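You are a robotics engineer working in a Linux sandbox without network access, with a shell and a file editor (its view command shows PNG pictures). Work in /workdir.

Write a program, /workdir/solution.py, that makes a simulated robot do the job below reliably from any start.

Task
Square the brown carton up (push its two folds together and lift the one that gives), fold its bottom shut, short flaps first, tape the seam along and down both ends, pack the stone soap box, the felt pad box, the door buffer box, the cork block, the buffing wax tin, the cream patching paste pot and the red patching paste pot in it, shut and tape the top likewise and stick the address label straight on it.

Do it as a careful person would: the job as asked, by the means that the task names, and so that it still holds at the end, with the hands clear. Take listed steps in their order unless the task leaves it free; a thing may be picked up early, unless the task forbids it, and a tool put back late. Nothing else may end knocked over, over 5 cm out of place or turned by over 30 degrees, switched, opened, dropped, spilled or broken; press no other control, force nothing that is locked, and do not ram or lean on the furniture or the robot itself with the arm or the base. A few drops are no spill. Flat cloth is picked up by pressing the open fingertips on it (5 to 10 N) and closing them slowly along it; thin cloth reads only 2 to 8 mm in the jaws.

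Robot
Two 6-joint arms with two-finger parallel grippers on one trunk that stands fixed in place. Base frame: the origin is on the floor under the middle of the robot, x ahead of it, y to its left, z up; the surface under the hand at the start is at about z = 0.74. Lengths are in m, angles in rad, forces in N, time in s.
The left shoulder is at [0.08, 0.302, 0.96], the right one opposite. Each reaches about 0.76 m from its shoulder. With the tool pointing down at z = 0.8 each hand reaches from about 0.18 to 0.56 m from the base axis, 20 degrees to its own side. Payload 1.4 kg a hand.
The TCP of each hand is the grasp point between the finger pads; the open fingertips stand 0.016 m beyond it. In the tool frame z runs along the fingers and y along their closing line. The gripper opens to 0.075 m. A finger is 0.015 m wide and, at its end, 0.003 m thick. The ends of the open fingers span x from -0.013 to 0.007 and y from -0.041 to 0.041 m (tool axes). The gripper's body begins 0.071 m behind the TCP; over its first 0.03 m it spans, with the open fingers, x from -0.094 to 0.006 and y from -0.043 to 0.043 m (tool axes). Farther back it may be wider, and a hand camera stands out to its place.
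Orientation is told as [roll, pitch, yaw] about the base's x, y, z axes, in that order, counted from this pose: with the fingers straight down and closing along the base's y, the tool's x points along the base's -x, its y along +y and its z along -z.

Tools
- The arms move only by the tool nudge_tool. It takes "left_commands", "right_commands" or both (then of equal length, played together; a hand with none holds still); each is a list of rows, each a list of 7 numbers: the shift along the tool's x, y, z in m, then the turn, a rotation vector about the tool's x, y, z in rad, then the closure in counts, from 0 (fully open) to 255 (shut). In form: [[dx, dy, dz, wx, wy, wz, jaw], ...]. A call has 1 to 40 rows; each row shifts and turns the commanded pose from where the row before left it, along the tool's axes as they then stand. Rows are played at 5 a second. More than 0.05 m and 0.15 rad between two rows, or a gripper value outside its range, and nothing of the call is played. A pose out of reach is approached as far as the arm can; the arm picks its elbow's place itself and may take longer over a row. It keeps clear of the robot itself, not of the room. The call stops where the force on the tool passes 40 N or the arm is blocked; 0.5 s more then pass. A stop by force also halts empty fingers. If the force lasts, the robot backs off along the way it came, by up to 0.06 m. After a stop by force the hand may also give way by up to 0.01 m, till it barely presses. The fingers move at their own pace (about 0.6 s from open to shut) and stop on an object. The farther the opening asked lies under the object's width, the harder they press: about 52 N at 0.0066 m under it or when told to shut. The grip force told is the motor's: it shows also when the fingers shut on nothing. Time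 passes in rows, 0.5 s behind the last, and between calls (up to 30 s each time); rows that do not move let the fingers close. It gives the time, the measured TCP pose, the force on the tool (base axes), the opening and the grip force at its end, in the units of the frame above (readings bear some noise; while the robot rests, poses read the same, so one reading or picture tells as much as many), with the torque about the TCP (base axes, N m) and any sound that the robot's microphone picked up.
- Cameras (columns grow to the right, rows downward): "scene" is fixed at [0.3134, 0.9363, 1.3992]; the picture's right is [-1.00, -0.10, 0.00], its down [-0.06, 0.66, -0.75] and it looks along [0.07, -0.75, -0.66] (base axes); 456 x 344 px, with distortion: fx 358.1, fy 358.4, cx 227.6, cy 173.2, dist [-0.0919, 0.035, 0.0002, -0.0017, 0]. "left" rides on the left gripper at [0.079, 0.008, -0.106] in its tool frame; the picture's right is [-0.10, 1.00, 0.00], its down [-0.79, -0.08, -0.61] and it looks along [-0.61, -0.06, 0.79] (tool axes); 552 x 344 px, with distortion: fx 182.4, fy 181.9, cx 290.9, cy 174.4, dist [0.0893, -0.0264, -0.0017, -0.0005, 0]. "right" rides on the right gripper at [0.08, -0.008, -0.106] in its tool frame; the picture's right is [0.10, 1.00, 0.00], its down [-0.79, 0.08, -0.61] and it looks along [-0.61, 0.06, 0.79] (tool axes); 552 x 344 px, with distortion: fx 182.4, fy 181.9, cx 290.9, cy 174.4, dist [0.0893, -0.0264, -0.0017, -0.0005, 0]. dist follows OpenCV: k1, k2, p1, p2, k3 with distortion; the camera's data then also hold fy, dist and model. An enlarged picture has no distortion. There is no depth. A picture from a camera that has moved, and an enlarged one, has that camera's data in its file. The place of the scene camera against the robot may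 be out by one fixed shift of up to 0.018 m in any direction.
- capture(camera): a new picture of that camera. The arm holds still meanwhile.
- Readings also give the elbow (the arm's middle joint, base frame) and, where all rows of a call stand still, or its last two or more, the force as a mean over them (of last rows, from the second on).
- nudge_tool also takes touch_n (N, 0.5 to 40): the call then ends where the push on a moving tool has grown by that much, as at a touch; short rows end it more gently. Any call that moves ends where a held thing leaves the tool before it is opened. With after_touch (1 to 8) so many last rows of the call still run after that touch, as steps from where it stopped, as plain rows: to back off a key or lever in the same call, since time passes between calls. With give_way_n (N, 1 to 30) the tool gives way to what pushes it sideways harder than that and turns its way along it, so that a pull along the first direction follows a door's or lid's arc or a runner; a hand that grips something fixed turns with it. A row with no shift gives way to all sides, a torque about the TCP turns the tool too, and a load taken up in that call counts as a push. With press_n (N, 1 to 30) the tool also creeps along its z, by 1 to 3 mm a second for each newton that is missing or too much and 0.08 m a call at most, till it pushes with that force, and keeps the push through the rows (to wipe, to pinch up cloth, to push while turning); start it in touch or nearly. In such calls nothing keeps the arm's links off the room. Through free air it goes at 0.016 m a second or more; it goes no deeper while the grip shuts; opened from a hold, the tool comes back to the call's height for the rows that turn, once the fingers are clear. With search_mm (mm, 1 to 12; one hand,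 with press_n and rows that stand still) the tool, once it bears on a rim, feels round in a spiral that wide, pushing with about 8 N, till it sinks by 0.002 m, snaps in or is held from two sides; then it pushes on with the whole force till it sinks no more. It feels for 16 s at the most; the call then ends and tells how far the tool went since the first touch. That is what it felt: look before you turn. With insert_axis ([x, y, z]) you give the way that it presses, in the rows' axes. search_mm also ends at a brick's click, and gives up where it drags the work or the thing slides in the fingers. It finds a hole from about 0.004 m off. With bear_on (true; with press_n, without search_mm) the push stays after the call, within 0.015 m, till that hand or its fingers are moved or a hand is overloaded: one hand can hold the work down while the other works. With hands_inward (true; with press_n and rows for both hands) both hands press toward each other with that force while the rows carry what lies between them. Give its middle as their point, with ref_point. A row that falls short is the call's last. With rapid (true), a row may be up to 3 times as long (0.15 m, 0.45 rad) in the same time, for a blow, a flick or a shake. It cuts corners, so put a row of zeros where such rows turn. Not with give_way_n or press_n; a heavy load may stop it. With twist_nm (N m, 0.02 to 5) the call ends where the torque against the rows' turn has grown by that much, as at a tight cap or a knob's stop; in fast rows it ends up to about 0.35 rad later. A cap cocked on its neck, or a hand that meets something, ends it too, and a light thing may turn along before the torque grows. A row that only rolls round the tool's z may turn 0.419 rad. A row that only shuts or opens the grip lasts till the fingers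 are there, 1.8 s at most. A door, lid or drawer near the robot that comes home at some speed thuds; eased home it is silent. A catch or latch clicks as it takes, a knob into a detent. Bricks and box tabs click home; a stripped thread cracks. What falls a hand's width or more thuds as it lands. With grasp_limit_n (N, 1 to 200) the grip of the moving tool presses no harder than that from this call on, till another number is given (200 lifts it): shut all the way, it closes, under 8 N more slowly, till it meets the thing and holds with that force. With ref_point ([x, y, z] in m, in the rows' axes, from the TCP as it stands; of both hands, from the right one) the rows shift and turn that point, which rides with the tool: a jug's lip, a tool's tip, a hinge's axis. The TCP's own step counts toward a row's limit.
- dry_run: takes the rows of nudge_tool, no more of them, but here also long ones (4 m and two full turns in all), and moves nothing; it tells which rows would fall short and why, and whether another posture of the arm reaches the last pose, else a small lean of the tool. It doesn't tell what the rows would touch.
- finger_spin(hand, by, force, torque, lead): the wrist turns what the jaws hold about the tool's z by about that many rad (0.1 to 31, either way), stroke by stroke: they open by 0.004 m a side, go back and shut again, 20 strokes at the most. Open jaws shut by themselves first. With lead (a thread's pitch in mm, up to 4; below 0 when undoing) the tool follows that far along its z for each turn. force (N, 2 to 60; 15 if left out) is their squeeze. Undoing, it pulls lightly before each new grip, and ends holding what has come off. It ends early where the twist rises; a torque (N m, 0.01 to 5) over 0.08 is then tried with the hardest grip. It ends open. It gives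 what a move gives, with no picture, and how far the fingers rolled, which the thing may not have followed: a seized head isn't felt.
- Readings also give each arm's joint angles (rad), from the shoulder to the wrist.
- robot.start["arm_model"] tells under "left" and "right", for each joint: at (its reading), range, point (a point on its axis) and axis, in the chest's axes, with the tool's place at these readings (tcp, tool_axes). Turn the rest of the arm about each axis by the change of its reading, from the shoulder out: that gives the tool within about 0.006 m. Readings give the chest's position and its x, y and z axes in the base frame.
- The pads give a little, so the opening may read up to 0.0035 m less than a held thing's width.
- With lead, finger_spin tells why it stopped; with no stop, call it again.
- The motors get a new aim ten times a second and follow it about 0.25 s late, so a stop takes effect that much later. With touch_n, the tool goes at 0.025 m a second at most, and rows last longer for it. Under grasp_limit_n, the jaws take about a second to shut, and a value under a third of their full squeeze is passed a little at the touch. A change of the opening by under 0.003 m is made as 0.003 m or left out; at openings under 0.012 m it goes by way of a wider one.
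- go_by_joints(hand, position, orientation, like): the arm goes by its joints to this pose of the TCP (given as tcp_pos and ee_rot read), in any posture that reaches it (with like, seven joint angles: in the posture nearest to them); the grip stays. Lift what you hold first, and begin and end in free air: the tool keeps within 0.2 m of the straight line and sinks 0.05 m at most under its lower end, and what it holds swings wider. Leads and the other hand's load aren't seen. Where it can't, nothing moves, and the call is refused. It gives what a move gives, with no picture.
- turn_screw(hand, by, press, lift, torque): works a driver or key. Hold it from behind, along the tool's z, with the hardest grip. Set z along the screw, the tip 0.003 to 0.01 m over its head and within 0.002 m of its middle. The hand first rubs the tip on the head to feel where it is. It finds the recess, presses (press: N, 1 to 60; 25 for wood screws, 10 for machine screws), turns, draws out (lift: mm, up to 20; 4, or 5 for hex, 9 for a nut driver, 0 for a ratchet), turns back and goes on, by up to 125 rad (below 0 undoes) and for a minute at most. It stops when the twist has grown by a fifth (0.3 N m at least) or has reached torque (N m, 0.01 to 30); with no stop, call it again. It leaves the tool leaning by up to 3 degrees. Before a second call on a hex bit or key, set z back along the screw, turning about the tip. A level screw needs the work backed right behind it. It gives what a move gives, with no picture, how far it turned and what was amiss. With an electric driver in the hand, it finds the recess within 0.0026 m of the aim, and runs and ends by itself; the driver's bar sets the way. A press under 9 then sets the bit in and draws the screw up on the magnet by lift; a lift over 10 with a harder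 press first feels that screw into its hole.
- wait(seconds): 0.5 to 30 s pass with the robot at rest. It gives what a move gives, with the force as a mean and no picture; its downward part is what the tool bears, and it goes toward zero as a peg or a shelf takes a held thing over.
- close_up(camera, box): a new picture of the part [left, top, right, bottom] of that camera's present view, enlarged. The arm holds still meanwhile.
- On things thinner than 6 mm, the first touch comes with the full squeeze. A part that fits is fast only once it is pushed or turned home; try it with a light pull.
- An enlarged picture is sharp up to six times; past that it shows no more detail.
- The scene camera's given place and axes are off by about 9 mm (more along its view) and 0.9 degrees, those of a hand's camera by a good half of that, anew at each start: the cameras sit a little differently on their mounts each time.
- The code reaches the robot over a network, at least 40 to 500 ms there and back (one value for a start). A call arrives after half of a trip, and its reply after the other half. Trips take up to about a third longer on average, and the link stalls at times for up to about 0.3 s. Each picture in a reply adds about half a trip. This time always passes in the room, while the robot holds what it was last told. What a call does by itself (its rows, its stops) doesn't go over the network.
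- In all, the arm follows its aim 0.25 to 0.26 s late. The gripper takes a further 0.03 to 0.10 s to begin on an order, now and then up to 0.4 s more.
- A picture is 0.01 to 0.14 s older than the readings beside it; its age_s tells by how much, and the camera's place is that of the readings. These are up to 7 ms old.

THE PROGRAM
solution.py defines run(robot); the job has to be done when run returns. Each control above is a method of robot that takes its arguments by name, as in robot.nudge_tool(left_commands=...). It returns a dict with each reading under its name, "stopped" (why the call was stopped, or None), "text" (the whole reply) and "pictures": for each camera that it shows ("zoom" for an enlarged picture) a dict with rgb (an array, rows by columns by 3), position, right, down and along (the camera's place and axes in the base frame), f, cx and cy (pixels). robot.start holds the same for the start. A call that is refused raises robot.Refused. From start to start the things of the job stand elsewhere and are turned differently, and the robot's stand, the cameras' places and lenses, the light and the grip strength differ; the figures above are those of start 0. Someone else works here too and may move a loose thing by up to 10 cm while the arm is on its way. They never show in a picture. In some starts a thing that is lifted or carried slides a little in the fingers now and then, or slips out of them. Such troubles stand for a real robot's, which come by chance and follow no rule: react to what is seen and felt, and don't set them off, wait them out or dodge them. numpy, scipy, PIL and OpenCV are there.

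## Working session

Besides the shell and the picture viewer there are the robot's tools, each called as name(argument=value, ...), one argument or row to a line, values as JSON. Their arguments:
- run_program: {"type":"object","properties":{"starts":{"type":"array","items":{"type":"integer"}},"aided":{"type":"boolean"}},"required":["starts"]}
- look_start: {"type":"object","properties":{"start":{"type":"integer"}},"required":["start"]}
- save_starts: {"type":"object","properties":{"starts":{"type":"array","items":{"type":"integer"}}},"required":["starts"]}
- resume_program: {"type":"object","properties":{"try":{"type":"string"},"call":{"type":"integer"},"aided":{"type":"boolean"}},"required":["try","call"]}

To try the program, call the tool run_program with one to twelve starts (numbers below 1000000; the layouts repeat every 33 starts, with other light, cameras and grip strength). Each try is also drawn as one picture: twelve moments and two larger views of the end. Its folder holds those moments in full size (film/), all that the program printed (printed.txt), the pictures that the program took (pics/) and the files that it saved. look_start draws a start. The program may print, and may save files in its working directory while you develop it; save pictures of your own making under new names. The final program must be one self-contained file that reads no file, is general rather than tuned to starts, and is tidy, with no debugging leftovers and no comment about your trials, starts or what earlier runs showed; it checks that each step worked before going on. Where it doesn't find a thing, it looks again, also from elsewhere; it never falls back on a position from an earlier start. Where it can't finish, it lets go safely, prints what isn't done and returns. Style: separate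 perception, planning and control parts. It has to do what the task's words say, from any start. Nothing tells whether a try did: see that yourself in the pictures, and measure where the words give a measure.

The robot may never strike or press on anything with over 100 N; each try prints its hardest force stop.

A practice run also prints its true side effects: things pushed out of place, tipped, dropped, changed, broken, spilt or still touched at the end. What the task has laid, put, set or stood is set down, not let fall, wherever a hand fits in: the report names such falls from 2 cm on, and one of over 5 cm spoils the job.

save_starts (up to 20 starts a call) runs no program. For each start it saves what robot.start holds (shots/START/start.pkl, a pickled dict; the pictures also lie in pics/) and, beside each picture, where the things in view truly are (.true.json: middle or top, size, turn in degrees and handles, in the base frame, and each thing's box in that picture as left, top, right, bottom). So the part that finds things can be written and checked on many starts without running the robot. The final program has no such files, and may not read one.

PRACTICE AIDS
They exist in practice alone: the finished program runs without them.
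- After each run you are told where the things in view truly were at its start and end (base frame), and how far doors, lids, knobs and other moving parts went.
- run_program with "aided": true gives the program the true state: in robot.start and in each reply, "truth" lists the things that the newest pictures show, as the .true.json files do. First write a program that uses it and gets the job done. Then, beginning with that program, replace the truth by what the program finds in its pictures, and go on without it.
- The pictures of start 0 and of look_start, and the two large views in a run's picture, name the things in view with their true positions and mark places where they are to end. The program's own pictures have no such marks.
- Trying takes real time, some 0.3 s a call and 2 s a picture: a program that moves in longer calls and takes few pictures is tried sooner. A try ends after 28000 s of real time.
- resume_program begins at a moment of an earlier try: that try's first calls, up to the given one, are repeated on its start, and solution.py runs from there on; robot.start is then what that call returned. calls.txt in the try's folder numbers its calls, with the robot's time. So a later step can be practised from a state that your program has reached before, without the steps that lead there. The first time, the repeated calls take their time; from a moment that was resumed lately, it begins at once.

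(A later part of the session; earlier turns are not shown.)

```bash
cd /workdir; cat src/60_job.py
```

```text
# ======================================================================================================================
# The job
# ======================================================================================================================

class Hands:
    """The single moves of the job. Each raises Stopped where the robot is halted."""

    def __init__(self, rig):
        self.rig = rig
        self.blocks = {}      # what stands on the bench
        self.held = {}        # by hand, balls that cover what it holds

    def travel(self, hand, pose, opening=None):
        """A path through free air to this pose, round the things on the bench."""
        path = self.rig.path(hand)
        hull = hand_hull(max(path.opening, opening or 0, self.rig.width(hand)))
        if hand in self.held:
            hull = np.vstack([hull, self.held[hand]])
        for via in clear_way(hand, path.pose, pose, hull, [TRUNK, *self.blocks.values()]):
            path.swing(via, opening=opening, push=ZERO)
        return path

    def go(self, opening=None, **poses):
        """Through free air to these poses, starting anew where the way is cut short."""
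        for tries_left in (2, 1, 0):
            try:
                return self.rig.play(*[self.travel(hand, pose, opening) for hand, pose in poses.items()])
            except Stopped as stop:
                if isinstance(stop, Dropped) or not tries_left:
                    raise

    def emptied(self, hand):
        self.held.pop(hand, None)
        self.rig.arms[hand].carried, self.rig.arms[hand].push_point = [], TIP

    def back_off(self):
        """After a stop: ease all pushes, let go of the carton, and draw the hands back from it."""
        rig = self.rig
        for hand in HANDS:
            path = rig.path(hand)
            pinching = hand not in self.held and path.opening < rig.width(hand) - 0.001
            path.hold(3, push=ZERO, opening=0.04 if pinching else None)
            if path.pose[0][2] < 1.0:
                path.line(within_reach(hand, shifted(backed(path.pose, 0.03), Z * 0.03)), step=0.012)
            try:
                rig.play(path, grasp_limit_n=FULL_GRIP)
            except Stopped:
                continue

    def drag_flat(self, start, end):
        rig = self.rig
        paths = []
        for hand in HANDS:
            way = drag_way(hand, start, end)
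            path = rig.path(hand).line(shifted(way[0], Z * 0.012)).line(way[0], rows=2).hold(2, push=-Z * 5)
            for pose in way[1:]:
                path.line(pose, rows=1 + int(norm(end.centre - start.centre) / 0.1))
            paths.append(path.hold().hold(push=ZERO).by(Z * 0.06))
        rig.play(*paths)

    def push_folds(self, flat, rise):
        """Push the folds together and lift the right one half way. Returns its poses by angle, or None if it didn't give."""
        rig = self.rig
        stop = with_point(flat.at(FLAT_HALF + 0.008, 0, BENCH), facing(flat.yaw, 0, -35), TIP + Y * 0.003)
        beside = shifted(fold_way(flat, -FOLD_HEIGHT)(2), -flat.left * 0.014)

        def span():
            return norm(rig.tip('left') - rig.tip('right'))

        rig.play(self.travel('left', shifted(stop, Z * 0.04), 0).line(stop, rows=4).hold(2, push=-Z * 3),
                 self.travel('right', shifted(beside, Z * 0.04), FOLD_OPENING).line(beside, rows=4).hold(2, push=-Z * 5))
        at_fold = fold_way(flat.moved(0.012), np.clip(rig.miss('right')[2], -0.006, 0.004) - 0.0015 + rise)
        rig.play(rig.path('right').hold(push=ZERO).line(shifted(at_fold(2), -flat.left * 0.024), rows=2)
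                 .by(flat.left * 0.004, rows=2))
        rig.settle('right', tolerance=0.001)
        rig.play(rig.path('right').line(shifted(at_fold(2), flat.left * 0.014), rows=8))
        rig.play(rig.path('left').hold(3, push=-Z * 2 - flat.left * 7),
                 rig.path('right').line(at_fold(2), rows=3, push=flat.left * 7))
        flat_span, gave = span(), False
        if rig.miss('right') @ flat.left < 0.009:
            left, right = rig.path('left'), rig.path('right')
            for angle, squeeze in ((2, 14), (2, 21), (3, 28), (4, 30), (6, 30), (8, 28), (10, 24), (12, 20), (14, 17),
                                   (17, 14), (21, 11), (25, 9), (30, 8), (35, 7), (40, 7), (45, 7)):
                left.hold(push=-Z * 2 - flat.left * squeeze)
                right.through([at_fold(angle)], push=flat.left * squeeze - Z * np.interp(angle, [10, 40], [0, 2]))
            rig.play(left, right)
            gave = 0.014 < flat_span - span() < 0.04
        if gave:
            return at_fold
        rig.play(rig.path('left').hold(8, push=ZERO).by(flat.left * 0.01 + Z * 0.04),
                 rig.path('right').line(shifted(at_fold(4), -flat.left * 0.005), rows=8, push=ZERO).by(-flat.left * 0.02)
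                 .by(Z * 0.04))
        return None

    def raise_walls(self, flat, at_fold):
        """Go on from half way until the walls stand, and take the left hand away."""
        rig = self.rig
        left, right = rig.path('left'), rig.path('right')
        for angle in range(50, 95, 5):
            squeeze = np.interp(angle, [45, 60, 90], [6, 4, 2.5])
            left.hold(push=-Z * 2 - flat.left * squeeze)
            right.through([at_fold(angle)], push=flat.left * squeeze - Z * np.interp(angle, [40, 80], [2, 6]))
        rig.play(left, right)
        rig.play(rig.path('left').by(flat.left * 0.015 + Z * 0.01, rows=3, push=ZERO).by(flat.left * 0.06 + Z * 0.14))

    def set_walls(self, flat, at_fold, first):
        """Hold the walls past square until their creases have set."""
        rig = self.rig
        rig.play(rig.path('right').through([at_fold(angle) for angle in np.arange(first + 5, OVERBEND + 3, 4.8)], push=-Z * 4))
        rig.wait(15)
        right = rig.path('right').through([at_fold(angle) for angle in np.linspace(OVERBEND, 100, 8)], push=-Z * 2)
        rig.play(right.hold(2, push=ZERO).by(Z * 0.03 - flat.left * 0.02, step=0.012))

    def clamp(self, steps, grip, squeeze):
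        """Take the carton by its end walls between the fingertips of both hands, and move it through the steps."""
        rig = self.rig
        ways = clamp_ways(steps, grip)
        outward = {hand: steps[0][0].left * SIDE[hand] for hand in HANDS}
        self.go(0, **{hand: shifted(ways[hand][0], outward[hand] * 0.03 + Z * 0.05) for hand in HANDS})
        rig.play(*[rig.path(hand).line(shifted(ways[hand][0], outward[hand] * 0.015)) for hand in HANDS])
        rig.settle(*HANDS)
        rig.play(*[rig.path(hand).line(ways[hand][0], rows=3).hold(4, push=-outward[hand] * squeeze) for hand in HANDS])
        paths = {hand: rig.path(hand) for hand in HANDS}
        for left, right, (_, tilt) in list(zip(ways['left'], ways['right'], steps))[1:]:
            inward = unit(right[0] + right[1] @ TIP - left[0] - left[1] @ TIP) * squeeze
            down = Z * np.interp(tilt, [20, 35, 85, 90], [0, 1.5, 1.5, 0])
            paths['left'].through([left], push=inward - down)
            paths['right'].through([right], push=-inward - down)
        for hand, path in paths.items():
            path.hold(2).hold(3, push=ZERO).by(steps[-1][0].left * SIDE[hand] * 0.025, rows=3).by(Z * 0.06)
        rig.play(*paths.values())

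    def fold_pair(self, carton, short, peak, seconds):
        """Both hands bend two opposite flaps together, so that their pushes cancel, and hold them to set the creases.

        The arms are much softer than the creases are even, so each push is adjusted to how far its flap has come."""
        rig = self.rig
        rests = [carton.angles[name] for name in (SHORT_FLAPS if short else LONG_FLAPS)]
        rest = min(rests) if peak > 0 else max(rests)
        sense, last = np.sign(peak - rest), abs(peak - rest)
        flaps = {hand: Flap(hand, carton.place, RIM[carton.end], short, rest, sense) for hand in HANDS}
        effort = {hand: 1.0 for hand in HANDS}

        def along(hand, turns, shares):
            path = rig.path(hand)
            for turn, share in zip(turns, shares):
                pose, push = flaps[hand].touch(turn)
                path.through([pose], push=push * share * effort[hand])
            return path

        first = {hand: shifted(flaps[hand].touch(0)[0], flaps[hand].outward * sense * 0.018) for hand in HANDS}
        self.go(0, **{hand: shifted(first[hand], Z * 0.045) for hand in HANDS})
        rig.play(*[rig.path(hand).line(first[hand]) for hand in HANDS])
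        rig.settle(*HANDS)
        rig.play(*[rig.path(hand).line(flaps[hand].touch(0)[0], rows=3) for hand in HANDS])
        aimed, target = 0, 20
        for _ in range(16):
            turns = np.linspace(aimed, target, int(abs(target - aimed) / 5) + 2)[1:]
            rig.play(*[along(hand, turns, np.ones(len(turns))) for hand in HANDS])
            aimed = target
            reached = {hand: flaps[hand].turn_at(rig.tip(hand), aimed) for hand in HANDS}
            behind = min(reached.values())
            if aimed == last and behind > last - (6 if peak > 120 else 10):
                break
            for hand in HANDS:
                effort[hand] = np.clip(effort[hand] + 0.012 * (aimed - reached[hand]), 0.5, 1.7)
            target = np.clip(behind + (15 if behind < 45 else 28), aimed, last)
        rig.wait(seconds)
        turns = np.linspace(aimed, aimed - (70 if peak > 120 else 45), 10)[1:]
        rig.play(*[along(hand, turns, np.linspace(0.6, 0, 9) ** 2).by(Z * 0.06) for hand in HANDS])

    def lift_good(self, grasp, place):
        """From just over it. Returns whether the good is in the hand."""
        rig = self.rig
        pose = grasp.taking(place)
        rig.play(rig.path('left').line(pose, step=0.012))
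        rig.settle('left', tolerance=0.003)
        rig.play(rig.path('left').hold(6, opening=0), grasp_limit_n=30)
        if abs(rig.width('left') - grasp.span) > 0.007:
            rig.play(rig.path('left').hold(3, opening=OPEN).line(hover(pose), step=0.012))
            return False
        self.held['left'], rig.arms['left'].carried = grasp.hull(), [(Z * GOOD_WEIGHT, TIP)]
        rig.play(rig.path('left').line(hover(hover(pose)), rows=5))
        return True

    def set_down(self, grasp, pose):
        rig = self.rig
        self.go(left=hover(pose))
        rig.settle('left')
        rig.arms['left'].carried = []
        rig.play(rig.path('left').line(shifted(pose, -Z * 0.001), step=0.008).hold(2).hold(3, opening=min(OPEN, grasp.span + 0.02))
                 .line(hover(pose), step=0.015))
        self.emptied('left')

    def put_in(self, grasp, carton):
        rig = self.rig
        way = SLOTS[grasp.good].way(carton, grasp)
        self.go(left=way[0])
        rig.play(rig.path('left').line(way[1], step=0.02))
        rig.settle('left')
        rig.arms['left'].carried = []
        path = rig.path('left')
        for pose in way[2:]:
            path.line(pose, step=0.01, turn=0.06)
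        rig.play(path.hold(2))
        path = rig.path('left').hold(3, opening=grasp.span + 0.009).line(backed(way[-1], 0.02), rows=3)
        for pose in way[-3::-1]:
            path.line(pose, step=0.02)
        rig.play(path)
        self.emptied('left')

    def lift_gun(self, gun, to_work):
        """From over it. Returns whether the gun is in the hand."""
        rig = self.rig
        pose = handle_pose(gun, to_work)
        rig.play(rig.path('right').line(shifted(pose, Z * 0.045)))
        rig.settle('right')
        rig.play(rig.path('right').line(pose, step=0.015).hold(3, opening=0), grasp_limit_n=FULL_GRIP)
        if abs(rig.width('right') - 0.022) > 0.005:
            rig.play(rig.path('right').hold(3, opening=GUN_OPENING).by(Z * 0.09))
            return False
        self.held['right'], rig.arms['right'].carried = gun_hull(to_work), [(Z * GUN_WEIGHT, on_gun(-0.01, 0, to_work))]
        rig.play(rig.path('right').by(Z * 0.04, rows=5))
        return True

    def lay_gun(self, gun, to_work):
        rig = self.rig
        pose = handle_pose(gun, to_work)
        self.go(right=shifted(pose, Z * 0.04))
        rig.settle('right', tolerance=0.003)
        rig.play(rig.path('right').line(pose, step=0.008))
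        self.emptied('right')
        rig.play(rig.path('right').hold(3).hold(3, opening=GUN_OPENING).by(Z * 0.09))

    def run_tape(self, carton, top):
        """With the gun in hand: up the right wall, along the seam and down the left wall.

        The tape only sticks where the roller bears on it, so the left hand holds the flaps down and the carton still."""
        rig = self.rig
        end = HALF_LENGTH + CARD / 2 + ROLLER
        rig.arms['right'].push_point = on_gun(*ROLLER_AT)

        def roll(*stations):
            """Through stations (along, height over the top, tilt, push along, push down). Returns where the roller is."""
            path = rig.path('right')
            for along, height, tilt, push, down in stations:
                path.line(roller_pose(carton, along, top + height, tilt), step=0.008, turn=0.06,
                          push=carton.left * push - Z * down)
            rig.play(path)
            position, axes = rig.pose('right')
            roller = position + axes @ on_gun(*ROLLER_AT)
            return (roller - carton.centre) @ carton.left, roller[2] - top

        self.go(right=roller_pose(carton, -0.2, top + 0.035, 5))
        rig.play(self.travel('left', seam_pose(carton, 0.07, top + 0.07), 0.05),
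                 self.travel('right', roller_pose(carton, -end - 0.03, top - TAIL, 0)))
        rig.settle(*HANDS)
        rig.play(rig.path('left').line(seam_pose(carton, 0.07, top + 0.04)).line(seam_pose(carton, 0.07, top), rows=8, push=-Z * 14))
        wall, _ = roll((-end, -TAIL, 0, 0, 0), (-end, -TAIL, 0, 3, 0), (-end, -TAIL, 0, 6, 0))
        wall, _ = roll((wall, -0.014, 0, 6, 0), (wall, -0.008, 0, 3, 0), (wall, -0.004, 0, 0.5, 0))
        _, level = roll((wall, 0.014, 0, 0, 0), (wall + 0.02, 0.015, 0, 0, 0), (wall + 0.02, ROLLER, 0, 0, 4),
                        (wall + 0.022, ROLLER, 0, 0.5, 8))
        _, level = roll((wall + 0.05, level, 0, 1, 9), (-0.03, level, 0, 1, 10))
        steady = steady_pose(carton, top)
        rig.play(rig.path('left').hold(3, push=ZERO).line(backed(rig.arms['left'].goal, 0.04), opening=0)
                 .swing(shifted(steady, Z * 0.04)).line(steady, rows=4).hold(5, push=-Z * 20))
        wall += 2 * end
        _, level = roll((0.03, level, -18, 0.5, 9), (wall - 0.035, level, FAR_TILT, 0.5, 8))
        roll((wall - 0.016, level, FAR_TILT, 0, 6.5))
        roll((wall - 0.016, level, FAR_TILT, 0, 2), (wall - 0.016, level, FAR_TILT, 0, 0), (wall, level - 0.002, FAR_TILT, 0, 0),
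             (wall + 0.002, level - 0.02, FAR_TILT, 0, 1))
        wall, _ = roll((wall, level - 0.02, FAR_TILT, -3, 1), (wall, level - 0.02, FAR_TILT, -6, 1))
        roll((wall, level - ROLLER - TAIL, FAR_TILT, -6, 1))
        roll((wall, level - ROLLER - TAIL, FAR_TILT, -2, 0), (wall + 0.01, level - ROLLER - TAIL, FAR_TILT, 0, 0))
        rig.play(rig.path('right').line(roller_pose(carton, wall + 0.01, top + 0.05, -15), step=0.015)
                 .line(roller_pose(carton, 0, top + 0.08, 0)))
        rig.play(rig.path('left').hold(3, push=ZERO).by(Z * 0.03).line(backed(shifted(steady, Z * 0.03), 0.06)),
                 rig.path('right').line(roller_pose(carton, -0.15, top + 0.09, 5)))

    def peel_label(self, way):
        rig = self.rig
        rig.play(rig.path('right').line(way[1], step=0.01))
        rig.settle('right')
        rig.play(rig.path('right').hold(6, opening=0), grasp_limit_n=20)
        self.held['right'] = np.array([[0, 0, 0.06, 0.04], [0, 0, 0.1, 0.04]])
        rig.play(rig.path('right').line(way[2], rows=6).line(way[3], rows=8).line(way[4], rows=8))

    def lay_label(self, carton, way):
        """The right hand lays the label down; the left one presses it on, holds it while the right lets go, and rubs it."""
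        rig = self.rig

        def pressing(path, along):
            return path.line(rub_pose(carton, along, 0.008, 20), rows=2).line(rub_pose(carton, along, 0, 20), rows=2).hold(3, push=-Z * 8)

        def dab(path, *alongs):
            for along in alongs:
                pressing(path, along).hold(2, push=ZERO).by(Z * 0.008, rows=2)
            return path

        rig.play(self.travel('right', way[0]), self.travel('left', rub_pose(carton, 0.11, 0.08, 20), LABEL_OPENING))
        rig.settle(*HANDS)
        rig.play(rig.path('right').line(way[1], rows=5).through(way[2:]))
        rig.play(pressing(dab(rig.path('left').line(rub_pose(carton, 0.045, 0.012, 20)), 0.045, 0.022, 0), 0.02))
        rig.play(rig.path('right').hold(3, opening=0.014).by(Z * 0.005, rows=2).by(Z * 0.004 - carton.left * 0.04, rows=8)
                 .by((Z - carton.left) * 0.05), grasp_limit_n=FULL_GRIP)
        self.emptied('right')
        path = dab(rig.path('left').hold(2, push=ZERO).by(Z * 0.008, rows=2), -0.012, -0.03, -0.048)
        path.line(rub_pose(carton, -0.052, 0.008, 55)).by(-Z * 0.008, rows=2).hold(2, push=-Z * 7)
        rig.play(path.line(rub_pose(carton, 0.052, 0, 55), step=0.005).hold(2, push=ZERO).by(Z * 0.06))
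```

```bash
cd /workdir; cat src/70_flow.py
```

```text
class Job:
    """The steps of the job. Each looks at what it has done, and tries again where that falls short."""

    def __init__(self, robot):
        self.rig = Rig(robot)
        self.hands = Hands(self.rig)
        self.places = {}                                  # of the goods on the bench, the flat carton, the gun and the label
        self.eyes = self.bench = self.stations = self.carton = self.gun_home = self.gun_spot = None

    def note(self, thing, place):
        """Remember where a thing is; with None, that it isn't on the bench."""
        self.places.pop(thing, None)
        self.hands.blocks.pop(thing, None)
        if place:
            self.places[thing], self.hands.blocks[thing] = place, block_of(thing, place)

    def blocks_but(self, *things):
        return [block for thing, block in self.hands.blocks.items() if thing not in things]

    def attempt(self, move, *arguments):
        """Make a move whose result is looked at anyway, backing off if it is halted."""
        try:
            return move(*arguments)
        except Stopped:
            return self.hands.back_off()

    # Looking ----------------------------------------------------------------------------------------------------------

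    def survey(self):
        rig = self.rig
        calibration = Calibration(rig.arms)
        for poses in [[(pose[:3], facing(0, *pose[3:])) for pose in pair] for pair in SURVEY] + [REST.values()]:
            self.hands.go(**dict(zip(HANDS, poses)))
            for hand in HANDS:
                calibration.add(rig.look(hand))
                if sum(mark[0] == hand for mark in calibration.marks) < 4:
                    calibration.add_fingers(rig.look(hand, FINGER_BOX))
        if calibration.solve() > 0.0015:
            raise Trouble("the hand cameras' pictures of the bench don't agree")
        for hand in HANDS:
            rig.arms[hand].goal = rig.pose(hand)
        self.eyes = Eyes(rig, calibration.views)
        self.take_stock([self.eyes.sight_of(view) for view in calibration.views])

    def take_stock(self, sights):
        self.bench, board = find_bench(sights).place, find_board(sights)
        if board.edges > 0.4:
            self.hands.blocks['board'] = Board(board.place)
        self.stations = Stations(self.bench, self.hands.blocks['board'].front if board.edges > 0.4 else np.inf)
        for thing, place in find_things(FIGURES, sights, []).items():
            self.note(thing, place)
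        for thing in FIGURES:
            if thing not in self.places:
                self.search(thing)

    def search(self, thing):
        """Look for a thing where it last was, from several sides, and then all over the bench."""
        hand = 'right' if thing in ('gun', 'label') else 'left'
        poses = view_poses(hand, self.places[thing].centre, 0.38, 25) if thing in self.places else []
        for x, y in ((0.42, 0.42), (0.66, 0.45), (0.66, 0.12), (0.42, 0.08), (0.5, -0.15)):
            poses.append(view_poses(hand, np.array([x, y * SIDE[hand], BENCH]), 0.38, 25)[0])
        self.hands.go(**{other: ASIDE[other] for other in HANDS if other != hand})
        known, sights = [place for other, place in self.places.items() if other != thing], []
        for pose in poses:
            self.hands.go(**{hand: pose})
            sights.append(self.eyes.look(hand))
            found = find_things([thing], sights, known)
            if found:
                return self.note(thing, found[thing])
        raise Trouble(f"the {thing} can't be found")

    def still_there(self, thing, *hands):
        """Look at a thing from where these hands are. Returns whether it is as it was, and else finds it anew."""
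        figure, old = FIGURES[thing], self.places[thing]
        found = fit(figure.shape, [self.eyes.look(hand) for hand in hands], old, 0.02, min(figure.swing, 15))
        if found.sure:
            self.note(thing, found.place)
            return found.place.near(old, 0.008, 8)
        self.search(thing)
        return False

    def see_carton(self, *expected, **unknown):
        """Find the carton in the best fitting of the expected states; unknown gives ranges for some of its angles."""
        self.note('flat', None)
        blocks = {('carton', i): carton.block() for i, carton in enumerate(expected)}
        self.hands.blocks.pop('carton', None)
        self.hands.blocks.update(blocks)
        middle = expected[0].place.at(z=(BENCH + expected[0].block().top) / 2)
        for turn, radius, reach, swing in ((0, 0.22, 0.035, 14), (1, 0.33, 0.12, 40), (2, 0.33, 0.16, 90)):
            self.hands.go(0, **{hand: view_poses(hand, middle, 0.45, 35)[turn] if turn else REST[hand] for hand in HANDS})
            sights = [self.eyes.look(hand, middle, radius) for hand in HANDS]
            carton, found = max((fit_carton(carton, sights, reach, swing, {} if i else unknown) for i, carton in enumerate(expected)),
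                                key=lambda pair: pair[1].score)
            if found.edges > 0.45:
                for name in blocks:
                    del self.hands.blocks[name]
                self.carton, self.hands.blocks['carton'] = carton, carton.block()
                return
        raise Trouble("the carton can't be made out")

    # The goods and the gun --------------------------------------------------------------------------------------------

    def move_good(self, good, to_pack, keep_clear=()):
        """Pack a good, or set it down where it is handier and off these blocks.

        Returns False if there is no way to do that now; else the good's place, or its being gone, tells how it went."""
        blocks, spot = self.blocks_but(good), None
        grasp = find_grasp(good, self.places[good], blocks, to_pack)
        if grasp and not to_pack:
            spot = find_spot(grasp, self.stations.spots, blocks, list(keep_clear), True)
            spot = spot or keep_clear and find_spot(grasp, self.stations.spots, blocks, list(keep_clear), False)
        if not grasp or not (to_pack or spot):
            return False
        self.hands.go(grasp.opening, left=hover(grasp.taking(self.places[good])))
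        self.rig.settle('left')
        try:
            if self.still_there(good, 'left') and self.hands.lift_good(grasp, self.places[good]):
                self.note(good, None)
                if to_pack:
                    self.hands.put_in(grasp, self.carton.place)
                else:
                    self.hands.set_down(grasp, spot[1])
                    self.note(good, spot[0])
        except Dropped:
            self.hands.emptied('left')
            self.note(good, Place(self.rig.tip('left'), 0))
            self.search(good)
        return True

    def take_gun(self, to_work):
        for _ in range(4):
            self.hands.go(GUN_OPENING, right=shifted(handle_pose(self.places['gun'], to_work), Z * 0.09))
            if self.still_there('gun', 'right') and self.hands.lift_gun(self.places['gun'], to_work):
                gun = self.places['gun']
                self.note('gun', None)
                return gun
        raise Trouble("the tape gun can't be taken up")

    def lay_gun(self, place, to_work):
        self.hands.lay_gun(place, to_work)
        self.note('gun', place)

    def make_room(self):
        """Lay the gun aside so that it can be taken up for work, and clear the middle of the bench of goods."""
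        self.gun_spot = find_gun_spot(self.bench, self.blocks_but('gun'))
        if self.gun_spot is None:
            raise Trouble('there is no room to turn the tape gun')
        self.gun_home = self.take_gun(False)
        self.lay_gun(self.gun_spot, False)
        self.hands.go(right=ASIDE['right'])
        zones = [self.stations.room] + [block_of('flat', self.places['flat'].toward(self.stations.flat, part)) for part in (0.3, 0.65)]
        for _ in range(14):
            in_the_way = [good for good in GOODS
                          if min(zone.level_distances(good.outline(self.places[good], BENCH)).min() for zone in zones) < 0.003]
            if not in_the_way:
                return
            if not any(self.move_good(good, False, zones) for good in in_the_way):
                break
        raise Trouble("the goods can't be cleared out of the carton's way")

    # The carton -------------------------------------------------------------------------------------------------------

    def bring_flat(self):
        """Slide the flat carton to where both hands reach its folds."""
        for _ in range(6):
            start, end = self.places['flat'], self.stations.flat
            self.hands.go(0, **{hand: within_reach(hand, shifted(drag_way(hand, start, end)[0], Z * 0.1)) for hand in HANDS})
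            if not self.still_there('flat', *HANDS):
                continue
            if self.places['flat'].near(end, 0.02, 6):
                return self.places['flat']
            self.attempt(self.hands.drag_flat, self.places['flat'], end)
            self.note('flat', end)
        raise Trouble("the flat carton can't be brought within reach")

    def square_up(self):
        hands = self.hands
        for rise in (0, -0.002, 0.002, -0.001, 0.001, -0.0035, 0.0035):
            flat = self.bring_flat()
            at_fold = self.attempt(hands.push_folds, flat, rise)
            if at_fold:
                break
        else:
            raise Trouble('neither fold gives')
        hands.raise_walls(flat, at_fold)
        hands.set_walls(flat, at_fold, 90)
        lying = Carton(flat.moved(FLAT_WALL + 0.012), 'bottom', True)
        for _ in range(3):
            self.see_carton(lying, shear=(-30, 15))
            lying = self.carton
            shear = lying.angles['shear']
            if shear > -6:
                return
            flat = lying.place.moved(-FLAT_WALL - HALF_WIDTH * tand(shear))
            at_fold = fold_way(flat, 0)
            hands.go(FOLD_OPENING, left=ASIDE['left'], right=shifted(at_fold(90 + shear), Z * 0.03 - flat.left * 0.02))
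            self.rig.play(self.rig.path('right').line(at_fold(90 + shear), step=0.01).hold(2, push=-Z * 4))
            hands.set_walls(flat, at_fold, 90 + shear)
        raise Trouble("the carton doesn't stay square")

    def roll(self, pivot, after):
        """A quarter turn away from the robot, about the carton's far lower edge, which is drawn to pivot for it."""
        before = self.carton
        for _ in range(3):
            edge, grip = ROLLS[before.end, before.lying]
            steps = roll_steps(self.carton.place.moved(0, edge), pivot, after.place.moved(0, after.near_edge()), grip)
            self.attempt(self.hands.clamp, steps, grip, 7)
            self.see_carton(after, self.carton, shear=(-10, 10))
            if self.carton.lying == after.lying:
                return
        raise Trouble("the carton can't be turned over")

    def stand_up(self):
        self.roll(self.stations.rolls[0], Carton(self.stations.fold, 'bottom', False))

    def turn_over(self):
        first, second = self.stations.rolls
        self.roll(first, Carton(first.moved(0, FLAP + WALL / 2), 'top', True))
        self.roll(second, Carton(self.stations.pack, 'top', False))

    def slide_to(self, place, distance=0.015, degrees=6):
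        for _ in range(4):
            carton = self.carton
            if carton.place.near(place, distance, degrees):
                return
            self.attempt(self.hands.clamp, slide_steps(carton.place, place), (0, RIM[carton.end] - BENCH - 0.045),
                         9 if carton.end == 'top' else 7)
            self.see_carton(carton.changed(place), carton)
        raise Trouble("the carton can't be slid into place")

    def fold(self, flaps, peak, seconds, rest, enough):
        """Bend two flaps to a peak, from which they spring back to about rest, until both stay past enough."""
        for _ in range(3):
            self.attempt(self.hands.fold_pair, self.carton, flaps == SHORT_FLAPS, peak, seconds)
            self.see_carton(self.carton.changed(**dict.fromkeys(flaps, rest)),
                            **dict.fromkeys(flaps, (min(rest - 25, 0), max(rest + 25, 0))))
            if all(self.carton.angles[name] / enough > 1 for name in flaps):
                return
        raise Trouble("the flaps don't stay where they are bent")

    def fold_shut(self):
        self.slide_to(self.stations.fold if self.carton.end == 'bottom' else self.stations.pack, 0.03, 9)
        self.fold(SHORT_FLAPS, 151, 20, 90, 78)
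        self.slide_to(self.stations.tape)
        self.fold(LONG_FLAPS, 92, 4, 52, 35)

    def tape(self):
        for _ in range(2):
            carton = self.carton
            self.hands.go(left=ASIDE['left'])
            spot = self.take_gun(True)
            self.attempt(self.hands.run_tape, carton.place, RIM[carton.end] + CARD / 2)
            self.lay_gun(spot, True)
            self.see_carton(carton.changed(far=90, near=90), **dict.fromkeys(LONG_FLAPS, (30, 92)))
            if self.taped():
                return
            self.slide_to(self.stations.tape)
        raise Trouble("the tape doesn't lie along the seam and down both ends")

    def taped(self):
        carton = self.carton
        place, top = carton.place, RIM[carton.end]
        self.hands.go(right=end_view(place, top))
        covers = tape_cover(carton, [self.eyes.look(hand, place.at(0.05 * SIDE[hand], 0, top - 0.02), 0.16) for hand in HANDS])
        return min(covers) > 0.7 and min(carton.angles[name] for name in LONG_FLAPS) > 78

    def pack(self):
        self.slide_to(self.stations.pack)
        self.fold(SHORT_FLAPS, -90, 6, -50, -30)
        for _ in range(30):
            left = [good for good in GOODS if good in self.places]
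            if not left:
                return
            ready = [good for good in left if SLOTS[good].on not in left]
            if not any(self.move_good(good, True) or self.move_good(good, False) for good in ready):
                break
            if any(good not in self.places for good in left):
                self.see_carton(self.carton)
                self.slide_to(self.stations.pack, 0.03, 9)
        raise Trouble('some goods are out of reach: ' + ', '.join(str(good) for good in GOODS if good in self.places))

    def put_gun_back(self):
        self.slide_to(self.stations.label)
        self.take_gun(False)
        self.lay_gun(self.gun_home, False)

    def stick_label(self):
        carton = self.carton.place
        for _ in range(4):
            tilt, side = label_grip(self.places['label'], carton)
            self.hands.go(LABEL_OPENING, right=view_poses('right', self.places['label'].at(z=FEEDER_TOP), 0.2, 30)[0])
            if not self.still_there('label', 'right'):
                continue
            way = peel_way(self.places['label'], tilt, side)
            self.hands.go(right=way[0])
            self.rig.settle('right')
            self.eyes.look('right')
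            self.hands.peel_label(way)
            self.eyes.look('right')
            self.hands.lay_label(carton, lay_way(carton, side))
            self.see_carton(self.carton)
            return
        raise Trouble("the label can't be taken")

    def let_go(self):
        """Set down what a hand holds, and take both hands clear."""
        self.hands.back_off()
        self.hands.go(**ASIDE)


def run(robot):
    job = Job(robot)
    steps = [('find the things', job.survey), ('make room', job.make_room), ('square the carton up', job.square_up),
             ('stand it up', job.stand_up), ('fold its bottom shut', job.fold_shut), ('tape the bottom', job.tape),
             ('turn it over', job.turn_over), ('pack it', job.pack), ('fold its top shut', job.fold_shut),
             ('tape the top', job.tape), ('put the tape gun back', job.put_gun_back), ('stick the label on', job.stick_label)]
    for i, (_, step) in enumerate(steps):
        try:
            step()
        except (Trouble, robot.Refused) as trouble:
            print(f'Stopped: {trouble}. Not done: ' + ', '.join(what for what, _ in steps[i:]) + '.')
            break
    job.let_go()
```

```bash
cd /workdir; cat src/40_eyes.py
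```

```text
# How colours stand against the bench's: logs of (brightness, red over green, green over blue), and their spreads.
COLOURS = {
    'bench': ((0, 0, 0), (0.2, 0.04, 0.055)),
    'card': ((-0.22, 0.11, 0.145), (0.25, 0.035, 0.04)),
    'orange': ((-0.3, 0.33, 0.56), (0.35, 0.08, 0.13)),
    'red': ((-1.08, 1.07, -0.08), (0.35, 0.2, 0.12)),
    'paper': ((0.28, -0.15, -0.25), (0.2, 0.04, 0.05)),
    'blue': ((-0.2, -0.57, -0.47), (0.35, 0.18, 0.12)),
    'green': ((-0.2, -0.46, 0.33), (0.35, 0.14, 0.17)),
    'white': ((0.24, -0.12, -0.21), (0.2, 0.035, 0.045)),
    'cork': ((-0.3, 0.04, -0.04), (0.35, 0.07, 0.08)),
    'yellow': ((0.08, 0.03, 0.58), (0.25, 0.06, 0.14)),
    'cream': ((0.26, -0.11, -0.16), (0.2, 0.035, 0.045)),
    'clay': ((-0.66, 0.61, 0.04), (0.3, 0.14, 0.1)),
}
DIRECTIONS = 8
PLAIN_EDGE = 0.12        # what an edge's strength is taken for where it can't be seen


def tones(view, blur):
    return np.log(cv2.GaussianBlur(view.rgb.astype(np.float32), (0, 0), blur) + 10)


class Sight:
    """A hand picture made ready for matching: its edges by direction, its colours, and what the robot hides of it."""

    def __init__(self, view, bench_tone):
        self.view, self.bench_tone = view, bench_tone
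        dark = cv2.dilate((~lit(view)).astype(np.uint8), np.ones((7, 7), np.uint8))
        hull = hand_hull(view.opening)[1:]
        own = self.shadow_of(view.tool[0] + hull[:, :3] @ view.tool[1].T, hull[:, 3] + 0.004)
        self.clear = 1 - (own & dark | self.shadow_of(*view.other_arm))
        self.clear[[0, -1]], self.clear[:, [0, -1]] = 0, 0
        tone = tones(view, 0.7)
        across, down = (cv2.Sobel(tone, cv2.CV_32F, *order, scale=1 / 8) for order in ((1, 0), (0, 1)))
        xx, xy, yy = (across * across).mean(2), (across * down).mean(2), (down * down).mean(2)
        steep = [np.sqrt(np.maximum(xx * sind(way) ** 2 - 2 * xy * sind(way) * cosd(way) + yy * cosd(way) ** 2, 0))
                 for way in np.arange(DIRECTIONS) * 180 / DIRECTIONS]
        strengths = [np.maximum(steep[i] - steep[i - DIRECTIONS // 2], 0) for i in range(DIRECTIONS)]
        self.edges = np.vstack([255 * np.where(self.clear, strength / (strength + 0.03), PLAIN_EDGE)
                                for strength in strengths]).astype(np.uint8)
        self.likenesses = {}

    def shadow_of(self, middles, radii):
        """The pixels that these balls cover."""
        rows, columns = self.view.rgb.shape[:2]
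        grid = np.stack(np.meshgrid(np.arange(2, columns, 4), np.arange(2, rows, 4)), -1)
        rays = self.view.local_rays(grid) @ self.view.axes.T
        offsets = middles - self.view.position
        along = rays @ offsets.T / np.linalg.norm(rays, axis=1)[:, None]
        covered = ((along > 0) & ((offsets ** 2).sum(1) - along ** 2 < radii ** 2)).any(1)
        return cv2.resize(covered.reshape(grid.shape[:2]).astype(np.uint8), (columns, rows), interpolation=cv2.INTER_NEAREST)

    def colours(self, blur=1.0):
        red, green, blue = cv2.split(tones(self.view, blur) - self.bench_tone)
        return np.dstack([green, red - green, green - blue])

    def likeness(self, colour):
        """For each pixel, from 0 to 255, how like this colour it is."""
        if colour not in self.likenesses:
            middle, spread = np.float32(COLOURS[colour])
            off = (((self.colours(2.5 if colour == 'cork' else 1.0) - middle) / spread) ** 2).sum(2)
            likeness = self.clear / (1 + (off / 4) ** 2)
            if colour == 'cork':
                speckle = cv2.GaussianBlur(np.abs(tones(self.view, 0.6) - tones(self.view, 1.5))[..., 1], (0, 0), 1.6)
                likeness = np.sqrt(likeness) * np.clip((speckle - 0.03) / 0.06, 0, 1)
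            self.likenesses[colour] = (255 * likeness).astype(np.uint8)
        return self.likenesses[colour]

    def sharpness(self, points):
        """Pixels per millimetre on a level face at these points; zero where they are hidden or seen too flatly."""
        rays = points - self.view.position
        steepness = -rays[..., 2] / np.linalg.norm(rays, axis=-1)
        scale = self.view.lens[0, 0] / 1000 / np.maximum(rays @ self.view.axes[:, 2], 0.05)
        return self.view.sample(points, self.clear) * np.where(steepness > 0.4, scale * steepness, 0)


class Shape:
    """A thing's faces and edges in its own axes (far, left, z), as points to look for in pictures."""

    def __init__(self, spacing):
        self.spacing = spacing
        self.triangles, self.edges, self.patches, self.around = [], [], {}, []

    def edge(self, a, b):
        count = max(1, round(norm(b - a) / self.spacing))
        self.edges += [(a + (b - a) * (i + 0.5) / count, unit(b - a)) for i in range(count)]

    def face(self, corners, colour=None, edges=None):
        """A flat convex face. Its edges are numbered by their first corners; all show unless some are given."""
        corners = np.asarray(corners, float)
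        middle, following = corners.mean(0), np.roll(corners, -1, 0)
        self.triangles += [(corners[0], a, b) for a, b in zip(corners[1:-1], corners[2:])]
        for i in range(len(corners)) if edges is None else edges:
            self.edge(corners[i], following[i])
        if colour:
            rim = np.vstack([corners, (corners + following) / 2])[::1 + len(corners) // 8]
            self.patches.setdefault(colour, []).extend([*(middle + 0.8 * (rim - middle)), *(middle + 0.45 * (rim - middle))[::2]])
        return self

    def prism(self, outline, low, high, colour, margin=0.007):
        """An upright solid on an outline of (far, left) corners, with nothing of its colour for a margin round it."""
        foot, top = (np.column_stack([outline, np.full(len(outline), z)]) for z in (low, high))
        boxy = len(outline) == 4
        self.face(top, colour)
        for i in range(len(outline)):
            self.face([foot[i - 1], foot[i], top[i], top[i - 1]], colour if colour == 'cork' else None, (0, 1) if boxy else (0,))
            outward = unit(top[i - 1] + top[i] - 2 * top.mean(0)) * margin
            self.around += [(colour, level[i - 1] + (level[i] - level[i - 1]) * part + outward)
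                            for level in (foot, top) for part in ((0.15, 0.5, 0.85) if boxy else (0.5,))]
        return self

    def sheet(self, corners, colour, edges, margin=0.01):
        """A face of one colour, which ends at those of its edges that show."""
        corners = np.asarray(corners, float)
        self.face(corners, colour, edges)
        for i in edges:
            a, b = corners[i], corners[(i + 1) % len(corners)]
            outward = unit(cross(b - a, cross(b - a, corners.mean(0) - a))) * margin
            self.around += [(colour, a + (b - a) * part + outward) for part in (0.15, 0.5, 0.85)]
        return self

    def first_hits(self, eye, points):
        """How far toward each point, as a part of the way, the line of sight first meets the thing."""
        a, b, c = np.array(self.triangles).transpose(1, 0, 2) - eye
        rays, normals = points - eye, np.cross(b - a, c - a)
        sides = np.sign([rays @ np.cross(p, q).T for p, q in ((a, b), (b, c), (c, a))])
        parts = (a * normals).sum(1) / (rays @ normals.T + 1e-15)
        return np.where((np.abs(sides.sum(0)) == 3) & (parts > 0), parts, np.inf).min(1)

    def seen_from(self, eye):
        """What shows from there: points of edges with their directions, and (colour, points on it, points beside it)."""
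        def showing(points):
            return (1 - self.first_hits(eye, points)) * np.linalg.norm(points - eye, axis=1) < 0.002

        edges = np.array(self.edges)
        patches = []
        for colour, points in self.patches.items():
            points, beside = np.array(points), np.array([point for like, point in self.around if like == colour]).reshape(-1, 3)
            patches.append((colour, points[showing(points)], beside[np.isinf(self.first_hits(eye, beside))]))
        return edges[showing(edges[:, 0])], patches


def rectangle(far, left, half_far, half_left):
    return np.array([far, left]) + np.array([[1, 1], [-1, 1], [-1, -1], [1, -1]]) * [half_far, half_left]


def circle(radius):
    return np.array([heading(turn)[:2] for turn in range(0, 360, 18)]) * radius * 1.008


class Match:
    """How well a shape fits some pictures, at places near a first guess."""

    def __init__(self, shape, sights, place):
        self.place = place
        self.radius = max(np.hypot(point[0], point[1]) for point, _ in shape.edges)
        self.weights = np.array([0.15, 1.2] if 'cork' in shape.patches else [1, 0.5])     # speckles are all edges
        self.parts = []
        for sight in sights:
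            eye = about_z(-rad(place.yaw)) @ (sight.view.position - at_height(place.centre, 0))
            self.parts.append((sight, *shape.seen_from(eye)))

    def scores(self, shifts, yaw, blur):
        """For each shift: the strength of its edges, the fit of its colours, and the part of its edges in view."""
        turn, total = about_z(rad(yaw)).T, np.zeros((3, len(shifts)))
        for sight, edges, patches in self.parts:
            view, (rows, columns) = sight.view, sight.clear.shape
            middles = (at_height(self.place.centre, 0) + shifts - view.position) @ view.axes

            def sampled(image, points, layers=0):
                pixels = np.clip(view.pixels(middles[:, None] + points @ turn @ view.axes), 0, [columns - 1, rows - 1])
                pixels[..., 1] += layers * rows
                return cv2.remap(image, pixels.astype(np.float32), None, cv2.INTER_LINEAR).mean(1) if len(points) else 0

            ends = [view.pixels(middles.mean(0) + (edges[:, 0] + edges[:, 1] * step) @ turn @ view.axes) for step in (0, 0.002)]
            ways = np.round(np.arctan2(*(ends[1] - ends[0]).T[::-1]) / np.pi * DIRECTIONS) % DIRECTIONS
            total[0] += sampled(blur(sight), edges[:, 0], ways) / 255
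            for colour, on, beside in patches:
                total[1] += (sampled(sight.likeness(colour), on) - sampled(sight.likeness(colour), beside)) / 255 / len(patches)
            total[2] += sampled(sight.clear, edges[:, 0])
        return total / len(self.parts)

    def best(self, reach, swing, step):
        """The best place within reach and swing (degrees), tried in steps of that length."""
        grid = np.arange(-np.ceil(reach / step), np.ceil(reach / step) + 1) * step
        shifts = np.array([(x, y, 0) for x in grid for y in grid if np.hypot(x, y) <= reach + step])
        count = int(np.ceil(rad(swing) * self.radius / step))
        yaws = self.place.yaw + np.linspace(-swing, swing, 2 * count + 1)
        blurred = {}

        def blur(sight):
            if sight not in blurred:
                pixels = step * sight.view.lens[0, 0] / norm(sight.view.position - self.place.centre)
                blurred[sight] = cv2.GaussianBlur(sight.edges, (0, 0), max(0.8, 0.45 * pixels))
            return blurred[sight]

        scores = np.array([self.scores(shifts, yaw, blur) for yaw in yaws])
        i, k = np.unravel_index(np.argmax(self.weights @ scores[:, :2]), (len(yaws), len(shifts)))
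        return Found(Place(self.place.centre + shifts[k], yaws[i]), *scores[i, :, k], self.weights)


class Found:
    """Where a shape fits best, and how well, counting only what is in view."""

    def __init__(self, place, edges, colours, in_view, weights):
        self.place, self.in_view = place, in_view
        self.edges = (edges - PLAIN_EDGE * (1 - in_view)) / max(in_view, 0.3)
        self.colours = colours / max(in_view, 0.3)
        self.score = weights @ [self.edges, self.colours]
        self.sure = self.score > 0.72 and in_view > 0.45


def fit(shape, sights, place, reach, swing):
    """Coarse to fine, the best place of a shape within reach and swing (degrees) of a guess."""
    step = min(reach / 4, max(0.006, reach / 14))
    while True:
        match = Match(shape, sights, place)
        found = match.best(reach, swing, step)
        if step < 0.0008:
            return found
        place, reach, swing, step = found.place, 1.5 * step, min(swing, np.degrees(2 * step / match.radius)), step / 2.5


def clearest(sights, point, count):
    """The pictures that show the surroundings of a point best."""
    points = point + np.array([[heading(turn) * 0.035 for turn in range(0, 360, 45)]])
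    sharpness = [sight.sharpness(points).mean() * (sight.sharpness(points) > 0).mean() ** 2 for sight in sights]
    return [sights[i] for i in np.argsort(sharpness)[::-1][:count] if sharpness[i] > 0.25 * max(sharpness)]


def colour_chart(sights, colour, chart, z):
    """How like a colour each cell of the chart is at that height, and whether it was seen at all."""
    points = chart.points(z)
    total, weights = np.zeros((2, *chart.shape))
    for sight in sights:
        weight = sight.sharpness(points)
        total += weight * sight.view.sample(points, sight.likeness(colour)) / 255
        weights += weight
    return total / np.maximum(weights, 1e-3), weights > 0


def bench_tone(views):
    """The bench's usual colour in these pictures of one camera, taken from its sides, where the carton isn't."""
    points = Chart((0.3, 0.7), (-0.55, 0.55), 0.006).points(BENCH)
    seen = [view.sample(points, tones(view, 1))[(view.sample(points, lit(view).astype(np.uint8)) > 0) & (np.abs(points[..., 1]) > 0.25) &
                                                (np.linalg.norm(points - view.position, axis=2) < 2 * (view.position[2] - BENCH))]
            for view in views]
    return np.median(np.vstack(seen), 0).astype(np.float32)


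class Figure:
    """What is looked for: a shape, and the level patch of one colour that gives it away."""

    def __init__(self, shape, colour, patch, z, swing):
        self.shape, self.colour, self.patch, self.z, self.swing = shape, colour, patch, z, swing

    def guesses(self, sights, chart, yaw, count):
        """The places on a chart where such a patch stands out most."""
        likeness = colour_chart(sights, self.colour, chart, self.z)[0].astype(np.float32)
        radius = np.linalg.norm(self.patch, axis=1).max()
        half = int(1.45 * radius / chart.cell) + 2
        yaws = yaw + np.arange(-self.swing, self.swing + 1, 7.5) if len(self.patch) == 4 else [yaw]
        contrasts = []
        for turn in yaws:
            corners = -(self.patch @ about_z(rad(turn))[:2, :2].T)[:, ::-1] / chart.cell
            inside, all_round = (cv2.fillConvexPoly(np.zeros((2 * half + 1,) * 2, np.float32),
                                                    np.int32(16 * (half + corners * grown)), 1, shift=4) for grown in (0.92, 1.45))
            ring = all_round - inside
            contrasts.append(cv2.filter2D(likeness, -1, inside / inside.sum() - ring / ring.sum(), borderType=cv2.BORDER_CONSTANT))
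        most = np.max(contrasts, 0)
        rows, columns = np.nonzero((most == cv2.dilate(most, np.ones((half, half)))) & (most > max(0.04, 0.3 * most.max())))
        return [Place(chart.place(columns[i], rows[i], BENCH), yaws[np.argmax(contrasts, 0)[rows[i], columns[i]]])
                for i in np.argsort(-most[rows, columns])[:count]]

    def candidates(self, sights, chart, yaw=0.0, count=6):
        swing = min(self.swing, 22) if len(self.patch) == 4 else self.swing
        found = []
        for guess in self.guesses(sights, chart, yaw, count):
            best = clearest(sights, at_height(guess.centre, self.z), 6)
            fits = [fit(self.shape, best, Place(guess.centre, guess.yaw + turn), 4 * chart.cell, swing)
                    for turn in range(0, 180, 45 if self.swing == 90 else 180)]
            found.append(max(fits, key=lambda one: one.score))
        return sorted(found, key=lambda one: -one.score)


def block_figure(outline, low, high, colour, swing, spacing, margin=0.007):
    return Figure(Shape(spacing).prism(outline, low, high, colour, margin), colour, outline, high, swing)


def label_figure(z):
    return block_figure(rectangle(0, 0, LABEL_LENGTH / 2, LABEL_WIDTH / 2), z - 0.0002, z, 'paper', 75, 0.012)


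def gun_figure():
    shape = Shape(0.014).prism(circle(ROLL), BENCH + 0.005, ROLL_TOP, 'orange')
    shape.patches['orange'] = [at_height(point, ROLL_TOP) for point in circle((ROLL + HUB) / 2)]
    shape.face([at_height(point, ROLL_TOP + 0.002) for point in circle(HUB)], 'red')
    shape.prism(rectangle(-0.126, HANDLE_LEFT, 0.064, 0.0115), HANDLE_HEIGHT - 0.008, HANDLE_HEIGHT + 0.017, 'red', 0.009)
    return Figure(shape, 'red', circle(HUB), ROLL_TOP, 60)


FIGURES = {good: block_figure(circle(good.width / 2) if good.round else rectangle(0, 0, good.length / 2, good.width / 2),
                              BENCH, BENCH + good.height, good.colour, 0 if good.round else 90, 0.008) for good in GOODS}
FIGURES['flat'] = block_figure(rectangle(0, 0, WALL / 2 + FLAP, FLAT_HALF), BENCH + 0.003, BENCH + 0.007, 'card', 60, 0.02, 0.012)
FIGURES['gun'], FIGURES['label'] = gun_figure(), label_figure(FEEDER_TOP)


def find_things(things, sights, known):
    """The places of those things that these pictures show, the best fits first and none where another one is."""
    candidates = []
    for thing in things:
        if thing == 'flat':
            chart = Chart((0.1, 0.85), (-0.45, 0.55), 0.006)
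        else:
            chart = Chart((0.18, 0.86), (-0.25, 0.72) if thing in GOODS else (-0.75, 0.05), 0.004)
        candidates += [(thing, found) for found in FIGURES[thing].candidates(sights, chart, 0, 2 if thing == 'flat' else 6)]
    places = {}
    for thing, found in sorted(candidates, key=lambda candidate: -candidate[1].score):
        if thing not in places and found.sure and all(norm(found.place.centre - other.centre) > 0.03
                                                      for other in [*known, *places.values()]):
            places[thing] = found.place
    return places


def bench_shape():
    """The bench's near edge and ends, from the middle of that edge."""
    shape = Shape(0.03)
    for side in (-1, 1):
        for corners in ([(0, side * 0.2), (0, side * BENCH_HALF), (0.04, side * BENCH_HALF), (0.04, side * 0.2)],
                        [(0, side * BENCH_HALF), (0.45, side * BENCH_HALF), (0.45, side * 0.61), (0, side * 0.61)]):
            shape.sheet([at_height(corner, BENCH) for corner in corners], 'bench', (0,), 0.02)
    return shape


def board_shape():
    """The leaflet that leans at the back of the bench, from the middle of its lower edge."""
    half = BOARD_LENGTH / 2
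    corners = [(0, -half, BENCH), (0, half, BENCH), (BOARD_LEAN, half, BOARD_TOP), (BOARD_LEAN, -half, BOARD_TOP)]
    return Shape(0.025).sheet(corners, 'paper', range(4), 0.015)


def carton_shape(carton):
    shape = Shape(0.02)
    for corners, edges in carton.panels():
        shape.sheet(corners, 'card', edges)
    return shape


def fit_carton(carton, sights, reach, swing, unknown):
    """The carton as these pictures show it, and how well it fits. unknown gives a range for some of its angles."""
    def score(trial):
        return Match(carton_shape(trial), sights, trial.place).best(0, 0, 0.002).score

    for _ in range(2):
        carton = carton.changed(fit(carton_shape(carton), sights, carton.place, reach, swing).place)
        for name, (low, high) in unknown.items():
            for angles in (np.linspace(low, high, 2 + int((high - low) / 3)), None):
                angles = carton.angles[name] + np.linspace(-2, 2, 5) if angles is None else angles
                carton = max((carton.changed(**{name: angle}) for angle in angles), key=score)
        reach, swing = 0.008, 3
    found = fit(carton_shape(carton), sights, carton.place, 0.004, 2)
    return carton.changed(found.place), found


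def find_bench(sights):
    marks = (0.22, 0.45), (0.22, 0.25), (0.22, -0.35), (0.45, 0.65), (0.45, -0.65)
    return fit(bench_shape(), [sight for mark in marks for sight in clearest(sights, at_height(mark, BENCH), 2)],
               Place((0.26, 0), 0), 0.13, 4)


def find_board(sights):
    return fit(board_shape(), clearest(sights, np.array([0.75, 0, BENCH]), 5), Place((0.72, 0), 0), 0.22, 20)


def tape_cover(carton, sights):
    """How much of the seam, and of the strips down the left and the right end, shows as tape."""
    place, shape, top = carton.place, carton_shape(carton), RIM[carton.end] + CARD / 2
    end = HALF_LENGTH + CARD
    strips = [[(far, left, top + 0.002) for left in np.linspace(-0.1, 0.1, 21) for far in (-0.009, 0.009)]]
    strips += [[(far, side * end, top - down) for down in np.linspace(0.01, 0.03, 5) for far in (-0.008, 0.008)] for side in (1, -1)]
    covers = []
    for strip in map(np.array, strips):
        points, best = at_height(place.centre, 0) + strip @ about_z(rad(place.yaw)).T, np.zeros(len(strip))
        for sight in sights:
            eye = about_z(-rad(place.yaw)) @ (sight.view.position - at_height(place.centre, 0))
            likeness = sight.view.sample(points[None], sight.likeness('orange'))[0] / 255
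            best = np.maximum(best, likeness * (shape.first_hits(eye, strip) > 0.99))
        covers.append(float(np.mean(best > 0.3)))
    return covers


class Eyes:
    """The hand cameras, and the bench's colour as each of them sees it."""

    def __init__(self, rig, views):
        self.rig = rig
        self.bench_tones = {hand: bench_tone([view for view in views if view.camera == hand]) for hand in HANDS}

    def sight_of(self, view):
        return Sight(view, self.bench_tones[view.camera])

    def look(self, hand, middle=None, radius=0.0):
        """A new picture, or one enlarged on a ball."""
        if middle is None:
            return self.sight_of(self.rig.look(hand))
        view = self.rig.placed(self.rig.lenses[hand])
        pixels = view.project(middle + radius * np.vstack([view.axes.T[:2], -view.axes.T[:2]]))
        size = np.array(view.rgb.shape[1::-1])
        return self.sight_of(self.rig.look(hand, [*np.clip(pixels.min(0), 0, size - 80), *np.clip(pixels.max(0), 80, size)]))
```

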